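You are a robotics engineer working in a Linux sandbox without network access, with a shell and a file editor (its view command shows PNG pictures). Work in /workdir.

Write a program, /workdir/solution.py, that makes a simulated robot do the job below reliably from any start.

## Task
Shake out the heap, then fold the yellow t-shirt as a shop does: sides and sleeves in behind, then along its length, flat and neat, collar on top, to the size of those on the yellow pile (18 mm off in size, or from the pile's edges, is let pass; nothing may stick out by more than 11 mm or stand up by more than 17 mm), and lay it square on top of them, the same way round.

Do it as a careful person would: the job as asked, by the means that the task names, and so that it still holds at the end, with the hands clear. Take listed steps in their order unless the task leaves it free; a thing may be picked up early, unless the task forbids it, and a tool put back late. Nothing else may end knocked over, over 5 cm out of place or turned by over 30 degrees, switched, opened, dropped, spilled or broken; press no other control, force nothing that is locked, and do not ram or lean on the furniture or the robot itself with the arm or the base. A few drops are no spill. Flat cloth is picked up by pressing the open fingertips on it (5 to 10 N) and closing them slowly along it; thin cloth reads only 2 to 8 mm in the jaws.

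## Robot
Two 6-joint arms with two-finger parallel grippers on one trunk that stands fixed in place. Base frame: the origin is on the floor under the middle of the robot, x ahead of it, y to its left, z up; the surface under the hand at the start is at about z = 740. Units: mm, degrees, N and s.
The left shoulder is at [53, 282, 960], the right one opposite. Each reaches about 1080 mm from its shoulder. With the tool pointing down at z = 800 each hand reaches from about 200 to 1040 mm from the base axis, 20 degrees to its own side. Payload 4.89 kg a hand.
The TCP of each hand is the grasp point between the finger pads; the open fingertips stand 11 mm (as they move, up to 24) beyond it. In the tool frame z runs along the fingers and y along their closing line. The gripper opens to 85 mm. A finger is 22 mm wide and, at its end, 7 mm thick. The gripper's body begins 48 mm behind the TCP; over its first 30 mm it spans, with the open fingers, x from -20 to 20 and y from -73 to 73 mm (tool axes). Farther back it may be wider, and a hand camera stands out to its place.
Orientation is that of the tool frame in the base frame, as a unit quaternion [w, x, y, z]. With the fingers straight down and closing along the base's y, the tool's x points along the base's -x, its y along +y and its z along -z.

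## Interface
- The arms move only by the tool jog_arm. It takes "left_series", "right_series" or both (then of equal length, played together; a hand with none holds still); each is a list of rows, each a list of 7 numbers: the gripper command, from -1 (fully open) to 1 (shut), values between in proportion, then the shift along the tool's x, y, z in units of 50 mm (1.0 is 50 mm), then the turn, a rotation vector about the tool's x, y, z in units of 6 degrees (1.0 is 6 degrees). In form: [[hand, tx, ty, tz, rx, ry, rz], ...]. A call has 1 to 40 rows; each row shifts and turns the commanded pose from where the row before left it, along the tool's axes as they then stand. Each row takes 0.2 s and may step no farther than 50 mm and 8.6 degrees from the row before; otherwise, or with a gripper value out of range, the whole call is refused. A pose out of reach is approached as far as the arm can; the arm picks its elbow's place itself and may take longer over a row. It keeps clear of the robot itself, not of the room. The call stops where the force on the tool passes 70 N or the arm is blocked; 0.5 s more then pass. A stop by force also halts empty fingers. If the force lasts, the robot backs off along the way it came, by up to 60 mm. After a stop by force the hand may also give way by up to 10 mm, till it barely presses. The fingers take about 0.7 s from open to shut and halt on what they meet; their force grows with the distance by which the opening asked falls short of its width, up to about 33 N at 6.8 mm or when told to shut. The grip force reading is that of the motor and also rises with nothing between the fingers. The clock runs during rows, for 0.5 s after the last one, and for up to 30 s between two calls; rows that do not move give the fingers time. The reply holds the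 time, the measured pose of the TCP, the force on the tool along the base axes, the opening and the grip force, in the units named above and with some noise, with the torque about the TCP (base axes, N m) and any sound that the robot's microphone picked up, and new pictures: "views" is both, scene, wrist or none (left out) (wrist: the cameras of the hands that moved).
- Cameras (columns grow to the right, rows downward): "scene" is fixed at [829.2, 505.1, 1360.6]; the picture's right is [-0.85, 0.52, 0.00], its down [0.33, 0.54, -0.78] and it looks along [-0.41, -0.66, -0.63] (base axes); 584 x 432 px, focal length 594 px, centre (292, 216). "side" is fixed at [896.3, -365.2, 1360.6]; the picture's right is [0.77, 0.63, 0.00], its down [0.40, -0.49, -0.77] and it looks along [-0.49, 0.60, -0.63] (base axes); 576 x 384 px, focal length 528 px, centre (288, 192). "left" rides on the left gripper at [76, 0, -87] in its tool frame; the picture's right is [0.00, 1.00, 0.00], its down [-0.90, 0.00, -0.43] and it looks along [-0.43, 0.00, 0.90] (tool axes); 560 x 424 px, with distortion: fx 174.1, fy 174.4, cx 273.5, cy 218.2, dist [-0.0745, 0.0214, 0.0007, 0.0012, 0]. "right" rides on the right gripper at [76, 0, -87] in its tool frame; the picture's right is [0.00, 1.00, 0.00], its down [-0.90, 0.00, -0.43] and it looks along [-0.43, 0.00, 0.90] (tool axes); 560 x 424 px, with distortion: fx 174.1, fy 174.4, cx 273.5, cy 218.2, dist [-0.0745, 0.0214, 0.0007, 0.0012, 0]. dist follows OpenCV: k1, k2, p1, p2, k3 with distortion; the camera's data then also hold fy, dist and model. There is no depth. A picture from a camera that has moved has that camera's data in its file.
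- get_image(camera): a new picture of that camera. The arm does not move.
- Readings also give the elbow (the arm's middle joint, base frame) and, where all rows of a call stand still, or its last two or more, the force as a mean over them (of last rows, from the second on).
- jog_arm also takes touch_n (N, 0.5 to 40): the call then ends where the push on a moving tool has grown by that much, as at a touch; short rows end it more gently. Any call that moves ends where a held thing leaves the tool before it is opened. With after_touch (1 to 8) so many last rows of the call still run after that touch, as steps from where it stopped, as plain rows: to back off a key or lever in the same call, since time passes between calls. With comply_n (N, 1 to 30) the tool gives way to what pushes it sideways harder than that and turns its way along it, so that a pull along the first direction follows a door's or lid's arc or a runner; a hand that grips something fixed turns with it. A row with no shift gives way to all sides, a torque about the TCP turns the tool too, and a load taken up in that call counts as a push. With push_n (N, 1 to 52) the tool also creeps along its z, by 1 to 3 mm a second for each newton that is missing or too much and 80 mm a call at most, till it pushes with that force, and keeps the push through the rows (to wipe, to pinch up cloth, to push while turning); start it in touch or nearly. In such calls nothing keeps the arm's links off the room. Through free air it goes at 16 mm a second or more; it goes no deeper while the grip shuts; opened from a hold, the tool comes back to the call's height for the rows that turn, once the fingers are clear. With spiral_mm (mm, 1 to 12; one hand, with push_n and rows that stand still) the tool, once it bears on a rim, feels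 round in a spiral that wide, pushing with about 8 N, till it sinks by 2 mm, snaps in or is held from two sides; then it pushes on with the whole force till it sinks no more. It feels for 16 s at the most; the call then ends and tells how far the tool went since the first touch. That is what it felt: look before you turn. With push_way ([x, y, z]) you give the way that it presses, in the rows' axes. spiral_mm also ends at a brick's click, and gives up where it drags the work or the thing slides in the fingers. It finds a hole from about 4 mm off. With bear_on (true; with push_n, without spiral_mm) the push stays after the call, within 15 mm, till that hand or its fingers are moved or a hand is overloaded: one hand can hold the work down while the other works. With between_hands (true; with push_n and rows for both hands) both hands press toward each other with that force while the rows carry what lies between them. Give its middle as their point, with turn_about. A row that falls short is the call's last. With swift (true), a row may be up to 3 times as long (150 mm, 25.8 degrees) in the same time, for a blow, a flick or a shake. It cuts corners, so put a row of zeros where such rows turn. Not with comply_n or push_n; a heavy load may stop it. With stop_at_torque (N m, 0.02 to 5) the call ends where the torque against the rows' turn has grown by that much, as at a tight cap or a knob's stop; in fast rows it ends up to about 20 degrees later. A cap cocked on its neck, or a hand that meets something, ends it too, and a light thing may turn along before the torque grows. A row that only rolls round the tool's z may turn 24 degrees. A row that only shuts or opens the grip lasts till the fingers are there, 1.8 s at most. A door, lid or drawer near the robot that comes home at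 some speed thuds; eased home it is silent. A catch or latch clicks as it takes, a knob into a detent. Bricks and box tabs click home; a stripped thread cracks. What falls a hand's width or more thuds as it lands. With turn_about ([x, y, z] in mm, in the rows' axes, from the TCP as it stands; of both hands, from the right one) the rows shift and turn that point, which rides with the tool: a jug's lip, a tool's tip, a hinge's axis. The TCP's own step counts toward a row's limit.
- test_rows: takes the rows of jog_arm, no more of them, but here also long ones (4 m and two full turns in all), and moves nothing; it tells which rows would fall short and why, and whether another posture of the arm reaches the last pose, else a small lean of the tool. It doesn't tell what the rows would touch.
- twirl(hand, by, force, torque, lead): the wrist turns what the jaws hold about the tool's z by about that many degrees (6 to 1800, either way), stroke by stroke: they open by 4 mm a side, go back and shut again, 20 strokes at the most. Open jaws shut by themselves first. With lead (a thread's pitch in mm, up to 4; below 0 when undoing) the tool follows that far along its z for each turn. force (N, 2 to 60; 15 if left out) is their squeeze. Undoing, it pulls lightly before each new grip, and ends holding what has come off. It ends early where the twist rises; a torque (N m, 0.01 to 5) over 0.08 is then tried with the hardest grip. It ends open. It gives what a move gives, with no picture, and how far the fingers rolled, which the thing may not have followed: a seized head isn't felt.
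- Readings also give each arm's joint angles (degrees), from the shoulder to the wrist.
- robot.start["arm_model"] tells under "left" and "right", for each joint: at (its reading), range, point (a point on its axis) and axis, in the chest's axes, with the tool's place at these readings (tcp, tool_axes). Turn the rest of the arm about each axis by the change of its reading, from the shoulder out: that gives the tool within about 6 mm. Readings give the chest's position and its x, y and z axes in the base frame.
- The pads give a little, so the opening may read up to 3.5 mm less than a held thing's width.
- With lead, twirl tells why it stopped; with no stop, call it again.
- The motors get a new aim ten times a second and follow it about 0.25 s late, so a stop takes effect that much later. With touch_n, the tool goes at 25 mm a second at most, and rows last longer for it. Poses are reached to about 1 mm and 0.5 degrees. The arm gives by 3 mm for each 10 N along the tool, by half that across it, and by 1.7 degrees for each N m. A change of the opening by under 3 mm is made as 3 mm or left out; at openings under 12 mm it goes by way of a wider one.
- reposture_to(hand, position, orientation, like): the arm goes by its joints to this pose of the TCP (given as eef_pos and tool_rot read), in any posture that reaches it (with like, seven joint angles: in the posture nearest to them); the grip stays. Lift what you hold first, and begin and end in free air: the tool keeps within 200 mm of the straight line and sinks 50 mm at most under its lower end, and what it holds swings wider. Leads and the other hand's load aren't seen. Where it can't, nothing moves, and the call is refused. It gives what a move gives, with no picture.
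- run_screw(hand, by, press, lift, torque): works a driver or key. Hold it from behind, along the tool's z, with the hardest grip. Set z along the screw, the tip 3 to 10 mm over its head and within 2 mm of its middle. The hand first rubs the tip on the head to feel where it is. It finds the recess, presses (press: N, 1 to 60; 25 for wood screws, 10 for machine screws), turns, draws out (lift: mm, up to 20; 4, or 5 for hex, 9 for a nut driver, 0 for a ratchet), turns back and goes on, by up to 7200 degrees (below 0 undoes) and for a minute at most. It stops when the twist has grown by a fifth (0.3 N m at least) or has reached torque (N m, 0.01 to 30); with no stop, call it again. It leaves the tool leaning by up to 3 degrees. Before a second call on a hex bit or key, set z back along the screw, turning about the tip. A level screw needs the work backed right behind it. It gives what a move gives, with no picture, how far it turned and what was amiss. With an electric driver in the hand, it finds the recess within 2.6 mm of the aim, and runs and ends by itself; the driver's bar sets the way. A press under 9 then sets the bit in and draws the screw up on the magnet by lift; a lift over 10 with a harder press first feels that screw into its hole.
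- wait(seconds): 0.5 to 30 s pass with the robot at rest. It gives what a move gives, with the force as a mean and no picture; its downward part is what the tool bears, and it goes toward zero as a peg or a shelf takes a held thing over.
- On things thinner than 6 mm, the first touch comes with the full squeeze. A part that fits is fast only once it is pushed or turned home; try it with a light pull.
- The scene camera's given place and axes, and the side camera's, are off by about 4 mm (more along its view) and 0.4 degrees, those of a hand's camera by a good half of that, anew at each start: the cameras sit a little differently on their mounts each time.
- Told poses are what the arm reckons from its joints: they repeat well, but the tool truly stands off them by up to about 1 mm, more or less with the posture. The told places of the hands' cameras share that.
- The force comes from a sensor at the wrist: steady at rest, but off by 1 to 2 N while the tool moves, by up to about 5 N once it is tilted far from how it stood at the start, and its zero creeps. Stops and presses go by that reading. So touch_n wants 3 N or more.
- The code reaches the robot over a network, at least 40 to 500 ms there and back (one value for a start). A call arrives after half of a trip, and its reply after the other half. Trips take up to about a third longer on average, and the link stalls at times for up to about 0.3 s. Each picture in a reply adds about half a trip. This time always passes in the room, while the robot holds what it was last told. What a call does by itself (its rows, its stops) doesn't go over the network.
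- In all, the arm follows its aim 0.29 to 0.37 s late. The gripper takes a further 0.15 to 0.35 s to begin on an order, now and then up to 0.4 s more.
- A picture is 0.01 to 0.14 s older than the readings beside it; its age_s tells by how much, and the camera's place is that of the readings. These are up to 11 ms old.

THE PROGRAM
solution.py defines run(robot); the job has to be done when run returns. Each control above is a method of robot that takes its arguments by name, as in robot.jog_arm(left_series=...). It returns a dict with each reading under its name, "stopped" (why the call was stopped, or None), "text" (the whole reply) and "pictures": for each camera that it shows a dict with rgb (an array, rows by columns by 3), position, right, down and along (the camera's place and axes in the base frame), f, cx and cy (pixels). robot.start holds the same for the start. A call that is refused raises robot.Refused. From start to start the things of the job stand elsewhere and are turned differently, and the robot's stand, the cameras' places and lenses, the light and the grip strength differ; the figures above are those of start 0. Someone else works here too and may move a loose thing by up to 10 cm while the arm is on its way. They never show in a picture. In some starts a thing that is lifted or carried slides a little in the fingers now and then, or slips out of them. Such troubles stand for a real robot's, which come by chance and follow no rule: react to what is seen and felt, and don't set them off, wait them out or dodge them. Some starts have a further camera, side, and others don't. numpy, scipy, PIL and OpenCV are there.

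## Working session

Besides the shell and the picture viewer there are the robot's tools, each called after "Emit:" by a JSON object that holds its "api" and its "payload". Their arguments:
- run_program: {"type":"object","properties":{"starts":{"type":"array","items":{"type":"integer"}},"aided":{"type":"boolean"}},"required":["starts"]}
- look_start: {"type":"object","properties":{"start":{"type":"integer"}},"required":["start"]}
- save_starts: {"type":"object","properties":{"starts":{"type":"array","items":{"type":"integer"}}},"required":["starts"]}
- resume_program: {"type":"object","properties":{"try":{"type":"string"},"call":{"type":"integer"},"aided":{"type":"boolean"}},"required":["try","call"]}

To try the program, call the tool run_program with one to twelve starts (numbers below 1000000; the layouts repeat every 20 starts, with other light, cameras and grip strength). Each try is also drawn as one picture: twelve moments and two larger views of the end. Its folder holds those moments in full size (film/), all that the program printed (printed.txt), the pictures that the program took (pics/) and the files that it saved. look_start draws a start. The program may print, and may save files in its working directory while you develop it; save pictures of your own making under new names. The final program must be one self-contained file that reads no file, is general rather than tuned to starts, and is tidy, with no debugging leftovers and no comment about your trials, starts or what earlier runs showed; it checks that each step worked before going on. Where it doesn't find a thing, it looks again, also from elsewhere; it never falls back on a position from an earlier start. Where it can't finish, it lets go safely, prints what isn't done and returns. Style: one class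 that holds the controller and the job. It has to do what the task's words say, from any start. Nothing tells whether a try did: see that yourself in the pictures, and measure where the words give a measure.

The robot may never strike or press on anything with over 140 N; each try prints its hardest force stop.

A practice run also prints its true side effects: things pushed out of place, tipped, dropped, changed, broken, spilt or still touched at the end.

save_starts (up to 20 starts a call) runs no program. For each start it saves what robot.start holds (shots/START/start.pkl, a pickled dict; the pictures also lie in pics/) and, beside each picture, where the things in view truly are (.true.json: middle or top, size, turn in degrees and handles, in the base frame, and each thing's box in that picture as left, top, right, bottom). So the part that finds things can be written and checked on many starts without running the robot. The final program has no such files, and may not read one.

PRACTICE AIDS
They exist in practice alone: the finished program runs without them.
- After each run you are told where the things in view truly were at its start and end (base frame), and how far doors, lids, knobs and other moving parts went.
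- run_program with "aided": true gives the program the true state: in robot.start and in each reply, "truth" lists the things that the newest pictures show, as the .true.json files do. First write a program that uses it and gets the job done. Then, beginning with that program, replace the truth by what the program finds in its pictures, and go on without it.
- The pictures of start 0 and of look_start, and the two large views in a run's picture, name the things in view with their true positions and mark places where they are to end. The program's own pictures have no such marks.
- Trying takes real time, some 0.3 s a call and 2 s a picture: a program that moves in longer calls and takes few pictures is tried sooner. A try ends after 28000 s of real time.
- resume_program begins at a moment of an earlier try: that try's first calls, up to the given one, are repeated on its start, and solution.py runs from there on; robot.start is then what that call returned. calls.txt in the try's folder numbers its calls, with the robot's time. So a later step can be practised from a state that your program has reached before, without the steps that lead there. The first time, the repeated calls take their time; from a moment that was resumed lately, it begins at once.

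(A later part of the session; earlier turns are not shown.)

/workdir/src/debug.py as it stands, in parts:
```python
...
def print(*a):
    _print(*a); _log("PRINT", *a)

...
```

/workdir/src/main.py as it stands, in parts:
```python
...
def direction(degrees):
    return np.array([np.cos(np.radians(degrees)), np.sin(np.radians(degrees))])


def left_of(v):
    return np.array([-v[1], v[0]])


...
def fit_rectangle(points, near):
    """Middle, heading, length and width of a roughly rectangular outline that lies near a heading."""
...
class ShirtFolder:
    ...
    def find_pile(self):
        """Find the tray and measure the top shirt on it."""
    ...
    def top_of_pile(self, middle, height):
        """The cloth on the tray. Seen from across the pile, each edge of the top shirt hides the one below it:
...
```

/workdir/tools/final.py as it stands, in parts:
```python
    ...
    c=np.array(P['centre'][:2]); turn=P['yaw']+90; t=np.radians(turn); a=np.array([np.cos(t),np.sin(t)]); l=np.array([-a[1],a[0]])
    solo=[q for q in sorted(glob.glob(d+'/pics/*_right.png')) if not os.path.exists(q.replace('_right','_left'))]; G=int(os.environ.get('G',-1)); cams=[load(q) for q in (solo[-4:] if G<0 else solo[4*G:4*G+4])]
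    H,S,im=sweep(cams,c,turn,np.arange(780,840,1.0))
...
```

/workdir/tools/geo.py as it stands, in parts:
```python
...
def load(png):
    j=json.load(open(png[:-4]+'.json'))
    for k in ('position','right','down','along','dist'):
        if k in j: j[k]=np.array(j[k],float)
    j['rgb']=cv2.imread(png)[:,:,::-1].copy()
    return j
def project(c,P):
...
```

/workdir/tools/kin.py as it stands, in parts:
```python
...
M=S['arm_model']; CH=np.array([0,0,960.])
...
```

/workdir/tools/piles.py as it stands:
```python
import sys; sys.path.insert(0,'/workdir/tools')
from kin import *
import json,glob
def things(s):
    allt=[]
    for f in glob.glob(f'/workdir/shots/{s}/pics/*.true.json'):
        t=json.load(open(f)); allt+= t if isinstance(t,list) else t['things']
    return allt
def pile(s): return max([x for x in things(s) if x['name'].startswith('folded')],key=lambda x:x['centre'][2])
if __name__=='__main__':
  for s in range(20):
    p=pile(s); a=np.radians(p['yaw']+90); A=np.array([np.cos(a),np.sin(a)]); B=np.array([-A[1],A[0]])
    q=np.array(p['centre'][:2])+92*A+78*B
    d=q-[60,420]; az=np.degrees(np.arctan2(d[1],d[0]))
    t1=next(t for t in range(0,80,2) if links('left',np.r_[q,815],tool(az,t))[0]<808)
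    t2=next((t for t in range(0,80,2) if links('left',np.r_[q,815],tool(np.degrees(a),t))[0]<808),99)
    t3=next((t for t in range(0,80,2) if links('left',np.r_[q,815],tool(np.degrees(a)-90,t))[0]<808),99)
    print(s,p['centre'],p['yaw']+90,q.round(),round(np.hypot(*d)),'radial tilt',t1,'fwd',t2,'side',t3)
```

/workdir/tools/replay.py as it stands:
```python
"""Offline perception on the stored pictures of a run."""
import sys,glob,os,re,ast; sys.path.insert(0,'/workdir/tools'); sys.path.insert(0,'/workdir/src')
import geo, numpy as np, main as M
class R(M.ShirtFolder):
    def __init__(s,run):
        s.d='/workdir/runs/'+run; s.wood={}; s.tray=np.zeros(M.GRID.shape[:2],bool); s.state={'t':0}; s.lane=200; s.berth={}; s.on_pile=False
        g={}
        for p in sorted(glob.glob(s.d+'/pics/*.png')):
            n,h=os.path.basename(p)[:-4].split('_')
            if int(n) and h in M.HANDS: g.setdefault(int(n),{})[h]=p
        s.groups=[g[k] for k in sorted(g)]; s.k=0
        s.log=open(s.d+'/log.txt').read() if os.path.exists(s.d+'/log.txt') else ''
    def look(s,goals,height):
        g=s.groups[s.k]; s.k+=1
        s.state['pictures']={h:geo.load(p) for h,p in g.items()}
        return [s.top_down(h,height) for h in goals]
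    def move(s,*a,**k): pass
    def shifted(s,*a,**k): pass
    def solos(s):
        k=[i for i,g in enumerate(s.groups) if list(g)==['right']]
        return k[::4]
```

```bash
cd /workdir && cat > tools/lays.py <<'EOF'
"""Every lay of the given batches: edge errors, turn and print offset relative to the pile as measured just before."""
from replay import *
import pickle
from piles import pile as true_pile
out=[]
for d in sorted(sum([glob.glob('/workdir/runs/%s_start*'%b) for b in sys.argv[1:]],[])):
    run=os.path.basename(d); f=R(run); so=f.solos(); 
    try: f.find_pile()
    except Exception as e: print(run,'no pile',e); continue
    last=None
    for k in so[1:]:
        cam=geo.load(f.groups[k]['right']); z=cam['position'][2]
        check = z>740+M.PILE+152+24+87+8
        if not check:
            f.k=k-1
            try: f.find_pile(); last=k
            except Exception as e: last=None
            continue
        if last is None: continue
        p=f.pile; ax=np.array([M.direction(p.turn),M.left_of(M.direction(p.turn))]).T
        f.k=k
        try: t=f.top_of_pile(p.middle,M.PILE+21)
        except Exception as e: continue
        ex=lambda z: (np.r_[z.max(0),-z.min(0)]-np.tile([p.length/2,p.width/2],2)).round()
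        o=(t.outline-p.middle)@ax+[7,0]; r=M.fit_rectangle(o,0.0)
        tp=true_pile(int(run.split('start')[1])%20)
        print(run.ljust(13),p.middle.round(),'t%4.0f'%((p.turn+180)%360-180),'rim',ex((t.rim-p.middle)@ax),'across',ex(o),'rect',r.middle.round(),'%.1f L%.0f W%.0f'%(r.turn,r.length,r.width),'logo',((t.logo.mean(0)-p.logo.mean(0))@ax).round() if len(t.logo) else '')
        out.append((run,p.middle,p.turn,r.middle,r.turn,r.length,r.width)); last=None
pickle.dump(out,open('/workdir/tmp/lays.pkl','wb'))
EOF
cd tools && python lays.py 027 028 029
```

```text
027_start100  [ 450. -318.] t -12 rim [ 1.  0. 17. 13.] across [-1. -1.  8.  7.] rect [-4. -4.] -2.6 L241 W210 logo [ 7. -7.]
027_start101  [ 465. -292.] t -23 rim [-2.  2. 13. 16.] across [-8.  0.  4.  9.] rect [-6. -5.] -2.1 L226 W215 logo [  5. -13.]
027_start102  [ 608. -213.] t -19 rim [ 5.  8. 15.  4.] across [-0.  2.  5.  1.] rect [-4.  0.] 2.5 L234 W205 logo [ 13. -10.]
027_start105  [ 537. -289.] t   9 rim [ 6.  2. 11. 16.] across [ 3.  0.  4. 14.] rect [-2. -5.] -1.7 L242 W222 logo [ 27. -12.]
027_start106  [ 561. -318.] t  21 rim [ 5. 10. 17. 14.] across [ 2.  4. 10.  9.] rect [-3. -1.] -2.9 L250 W218 logo [18. -1.]
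027_start107  [ 485. -302.] t -16 rim [-1.  4. 13. 11.] across [-5.  4.  5.  3.] rect [-5.  1.] -0.5 L236 W215 logo [16. -7.]
027_start111  [ 437. -336.] t  16 rim [ 4. -0. 16. 23.] across [-5. -2.  9. 11.] rect [-7. -8.] -6.8 L239 W206 logo [26. -6.]
027_start113  [ 557. -197.] t  -8 rim [ 3.  3. 17.  6.] across [-3.  2. 11.  1.] rect [-6. -0.] -0.9 L242 W212 logo [13. -9.]
027_start114  [ 561. -223.] t -19 rim [-0.  4. 23. 10.] across [-5.  1. 16. 10.] rect [-11.  -3.] 1.9 L241 W218 logo [  1. -11.]
027_start117  [ 466. -266.] t   7 rim [-5.  2. 17.  7.] across [-6.  3. 10.  5.] rect [-7. -1.] -0.8 L240 W218 logo [11.  1.]
028_start123  [ 594. -296.] t -21 rim [10. 13. 13.  3.] across [ 3.  7.  5. -5.] rect [-2.  5.] 1.3 L241 W210 logo [18.  6.]
028_start124  [ 566. -412.] t   6 rim [ 6. 18. 12.  7.] across [-2.  9.  6.  1.] rect [-3.  4.] 2.1 L240 W216 logo [17.  7.]
028_start128  [ 560. -365.] t  26 rim [ 7.  2. 12.  7.] across [1. 1. 1. 3.] rect [-2. -0.] -0.4 L233 W212 logo [14. -9.]
028_start130  [ 587. -333.] t  21 rim [10. 10. 15.  5.] across [ 1.  9.  6. -0.] rect [-2.  5.] -1.1 L239 W214 logo [18.  5.]
028_start131  [ 433. -334.] t  15 rim [ 0.  8. 18. 14.] across [-5.  8. 10. 14.] rect [-8. -0.] -4.9 L249 W225 logo [21. 11.]
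028_start131  [ 431. -334.] t  15 rim [-11.   3.  24.   8.] across [-9.  0. 16.  1.] rect [-13.  -0.] -1.6 L244 W212 logo [4. 2.]
028_start134  [ 554. -207.] t -22 rim [10.  0. 14.  8.] across [-0. -5.  5.  4.] rect [-3. -4.] -1.0 L239 W206 logo [16. -9.]
028_start135  [ 454. -292.] t   1 rim [-6.  0. 17. 16.] across [-8.  0. 10. 13.] rect [-10.  -5.] -3.1 L241 W221 logo [ 5. -3.]
028_start136  [ 596. -386.] t -12 rim [-4.  4. 23.  5.] across [-5.  2. 14.  3.] rect [-8.  3.] 3.0 L242 W208 logo [  6. -10.]
028_start138  [ 517. -236.] t  10 rim [ 8. 12. 10.  7.] across [ 3.  7.  3. -2.] rect [1. 5.] 0.4 L241 W210 logo [22. -2.]
028_start139  [ 618. -325.] t -11 rim [ 8.  6. 15.  3.] across [-1.  1.  8.  0.] rect [-4.  1.] 1.1 L242 W209 logo [17. -0.]
029_start140  [ 450. -318.] t -12 rim [12. 18. 19. 17.] across [ 8. 10. 10. 15.] rect [-4. -2.] 4.4 L249 W225 logo [9. 7.]
029_start141  [ 466. -294.] t -23 rim [10.  1.  6. 13.] across [-2. -1. -2. 12.] rect [-0. -6.] -0.9 L228 W216 logo [34. -6.]
029_start142  [ 606. -211.] t -20 rim [ 9.  0.  8. 13.] across [ 1. -3.  0. 11.] rect [-1. -6.] -3.3 L238 W210 logo [ 22. -12.]
029_start143  [ 589. -296.] t -20 rim [ 8. -1. 10. 20.] across [-2. -4.  1.  9.] rect [-2. -6.] -1.1 L230 W212 logo [ 21. -22.]
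029_start143  [ 585. -295.] t -19 rim [ 8. -1. 11. 15.] across [-1. -2.  1. 14.] rect [-2. -6.] -1.5 L231 W216 logo [ 18. -15.]
029_start144  [ 563. -409.] t   6 rim [ 9.  1. 12.  6.] across [3. 1. 5. 1.] rect [-1.  0.] -0.2 L245 W212 logo [30. -5.]
029_start145  [ 535. -286.] t   9 rim [ 4. -0.  9. 16.] across [-2.  1.  2. 12.] rect [-2. -5.] -2.8 L238 W222 logo [24. -8.]
029_start146  [ 563. -321.] t  22 rim [ 8.  0. 10.  7.] across [-3.  1.  1.  4.] rect [-2. -1.] -1.0 L233 W215 logo [21. -6.]
029_start147  [ 487. -303.] t -16 rim [ 9. 18. 10. 13.] across [ 4. 16.  2.  9.] rect [-1.  3.] 1.4 L239 W228 logo [22. -2.]
029_start148  [ 566. -363.] t  25 rim [12.  0.  4.  9.] across [-4.  0. -3.  6.] rect [ 1. -5.] -4.0 L234 W212 logo [29. -5.]
029_start149  [ 510. -320.] t -11 rim [ 7.  6. 15. 22.] across [-1.  2.  7. 15.] rect [-4. -4.] -1.6 L239 W217 logo [  7. -18.]
029_start149  [ 511. -319.] t -11 rim [-4. -1. 16.  8.] across [-11.  -5.   8.   3.] rect [-9. -4.] -0.6 L230 W204 logo [  6. -20.]
029_start150  [ 591. -330.] t  21 rim [11.  3.  6.  9.] across [-1.  3. -4.  8.] rect [ 1. -2.] 0.3 L232 W223 logo [20.  2.]
029_start151  [ 434. -335.] t  16 rim [-8.  4. 20. 14.] across [-9.  1. 12. 13.] rect [-10.  -6.] 0.5 L235 W217 logo [  7. -17.]
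029_start151  [ 430. -336.] t  17 rim [-2.  3. 20. 14.] across [-4. -1. 11. 11.] rect [-9. -6.] -0.2 L237 W213 logo [  4. -16.]
```

```bash
cd /workdir && cat > tools/close.py <<'EOF'
"""usage: close.py out run... : plumb top views of the end state from the four last pictures, rectified at z=800, 1 px = 0.8 mm"""
import sys,glob,os; sys.path.insert(0,'/workdir/tools')
from geo import *
from piles import pile
rows=[]
for r in sys.argv[2:]:
    d='runs/'+r; P=pile(int(r.split('start')[1])%20); c=np.array(P['centre'][:2]); t=np.radians(P['yaw']+90); a=np.array([np.cos(t),np.sin(t)]); l=np.array([-a[1],a[0]])
    solo=[q for q in sorted(glob.glob(d+'/pics/*_right.png')) if not os.path.exists(q.replace('_right','_left'))]
    s=np.arange(160,-160,-0.7); G=c+s[:,None,None]*a+s[None,:,None]*l; ims=[]
    for q in solo[-4:]:
        cam=load(q); u,v=project(cam,np.dstack([G,np.full(G.shape[:2],800.)]))
        im=cv2.remap(cam['rgb'],u.astype('f4'),v.astype('f4'),cv2.INTER_CUBIC)[:,:,::-1].astype('f4')
        im=np.clip(im+1.0*(im-cv2.GaussianBlur(im,(0,0),6)),0,255).astype('u1').copy()
        px=lambda al,le:(int((160-le)/0.7),int((160-al)/0.7))
        cv2.rectangle(im,px(122,107.5),px(-122,-107.5),(255,255,255),1)
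        e=np.array(cam['position'][:2])-c; cv2.circle(im,px(e@a,e@l),4,(0,0,255),-1); cv2.putText(im,r,(3,14),0,0.5,(255,255,255),1); ims.append(im)
    rows.append(np.hstack(ims))
cv2.imwrite(sys.argv[1],np.vstack(rows))
EOF
python tools/close.py tmp/c1.png 029_start140 029_start147 029_start142 029_start145; sed -n 1,40p tools/packets.py
```

```text
"""usage: packets.py out run... : the strip and the packet on the table, from both hands"""
from replay import *
import cv2
rows=[]
for run in sys.argv[2:]:
    f=R(run); so=f.solos()
    names=re.findall(r"\] (?:< (find_shirt|look_at_folded|measure_pile|fault_on_pile)|> (take_by_far_corners|take_off_pile))",f.log)
    pk=[ast.literal_eval(x) for x in re.findall(r"< measure_packet (\{.*?\})",f.log)]
    for k in so[1:]:
        # packet look comes right after the four pile views; the strip look right before the pile pair
        if k+4>=len(f.groups): continue
        a,b=f.groups[k-2],f.groups[k+4]
        if len(a)<2 or len(b)<2: continue
        cl=geo.load(b['left']); 
        if cl['position'][2]>740+250+24+87+30: continue
        mid=(np.array(cl['position'])+geo.load(b['right'])['position'])[:2]/2+[6,0]
        B=dict(x0=mid[0]-150,x1=mid[0]+150,y0=mid[1]-170,y1=mid[1]+170,res=1.0)
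        ims=[geo.ortho(geo.load(b[h]),z=752,**B)[:,:,::-1] for h in M.HANDS]
        ca=geo.load(a['left']); m2=(np.array(ca['position'])+geo.load(a['right'])['position'])[:2]/2+[6,0]
        B=dict(x0=mid[0]-150,x1=mid[0]+150,y0=m2[1]-280,y1=m2[1]+280,res=1.0)
        ims=[geo.ortho(ca,z=748,**B)[:,:,::-1]]+ims
        im=np.hstack([x[:299] for x in ims]).copy(); cv2.putText(im,run,(3,14),0,0.5,(255,255,255),1); rows.append(im)
W=max(r.shape[1] for r in rows)
cv2.imwrite(sys.argv[1],np.vstack([np.pad(r,((0,2),(0,W-r.shape[1]),(0,0))) for r in rows]))
```

View /workdir/tmp/c1.png

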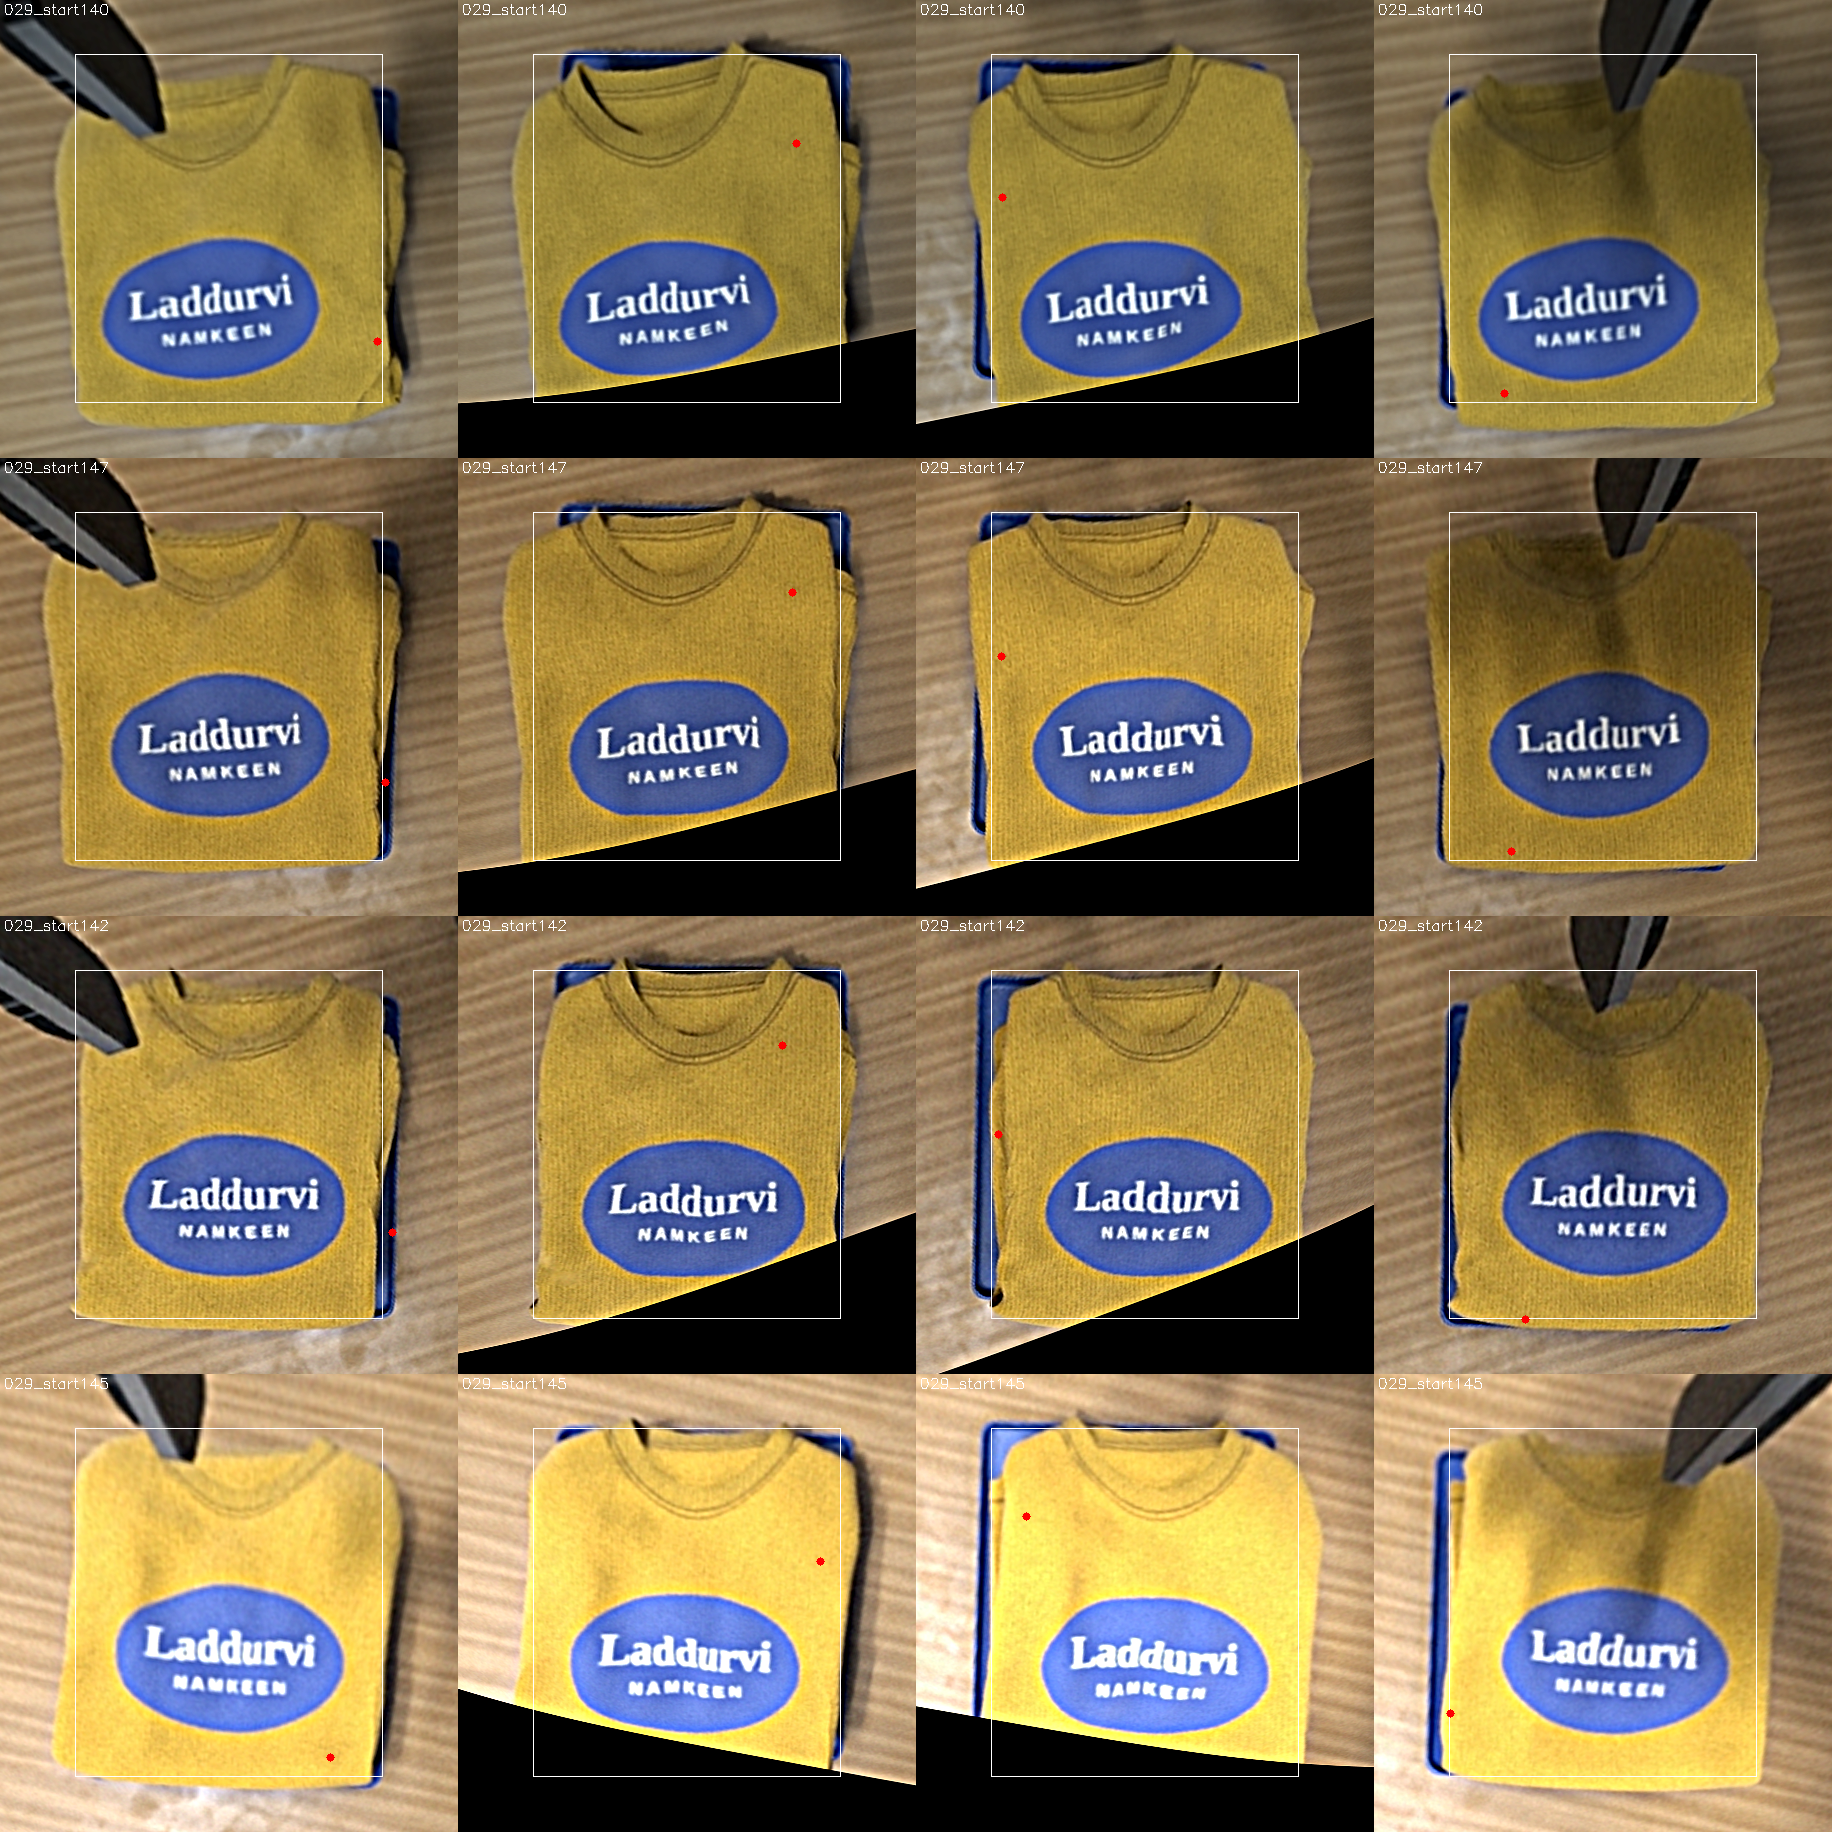

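```bash
cd /workdir/tools && python packets.py ../tmp/p1.png 029_start140 029_start147 029_start142 029_start145 029_start141 029_start144; cd .. && python tools/close.py tmp/c2.png 029_start141 029_start143 029_start144 029_start146; python tools/close.py tmp/c3.png 029_start148 029_start149 029_start150 029_start151
```

```text
(no output)
```

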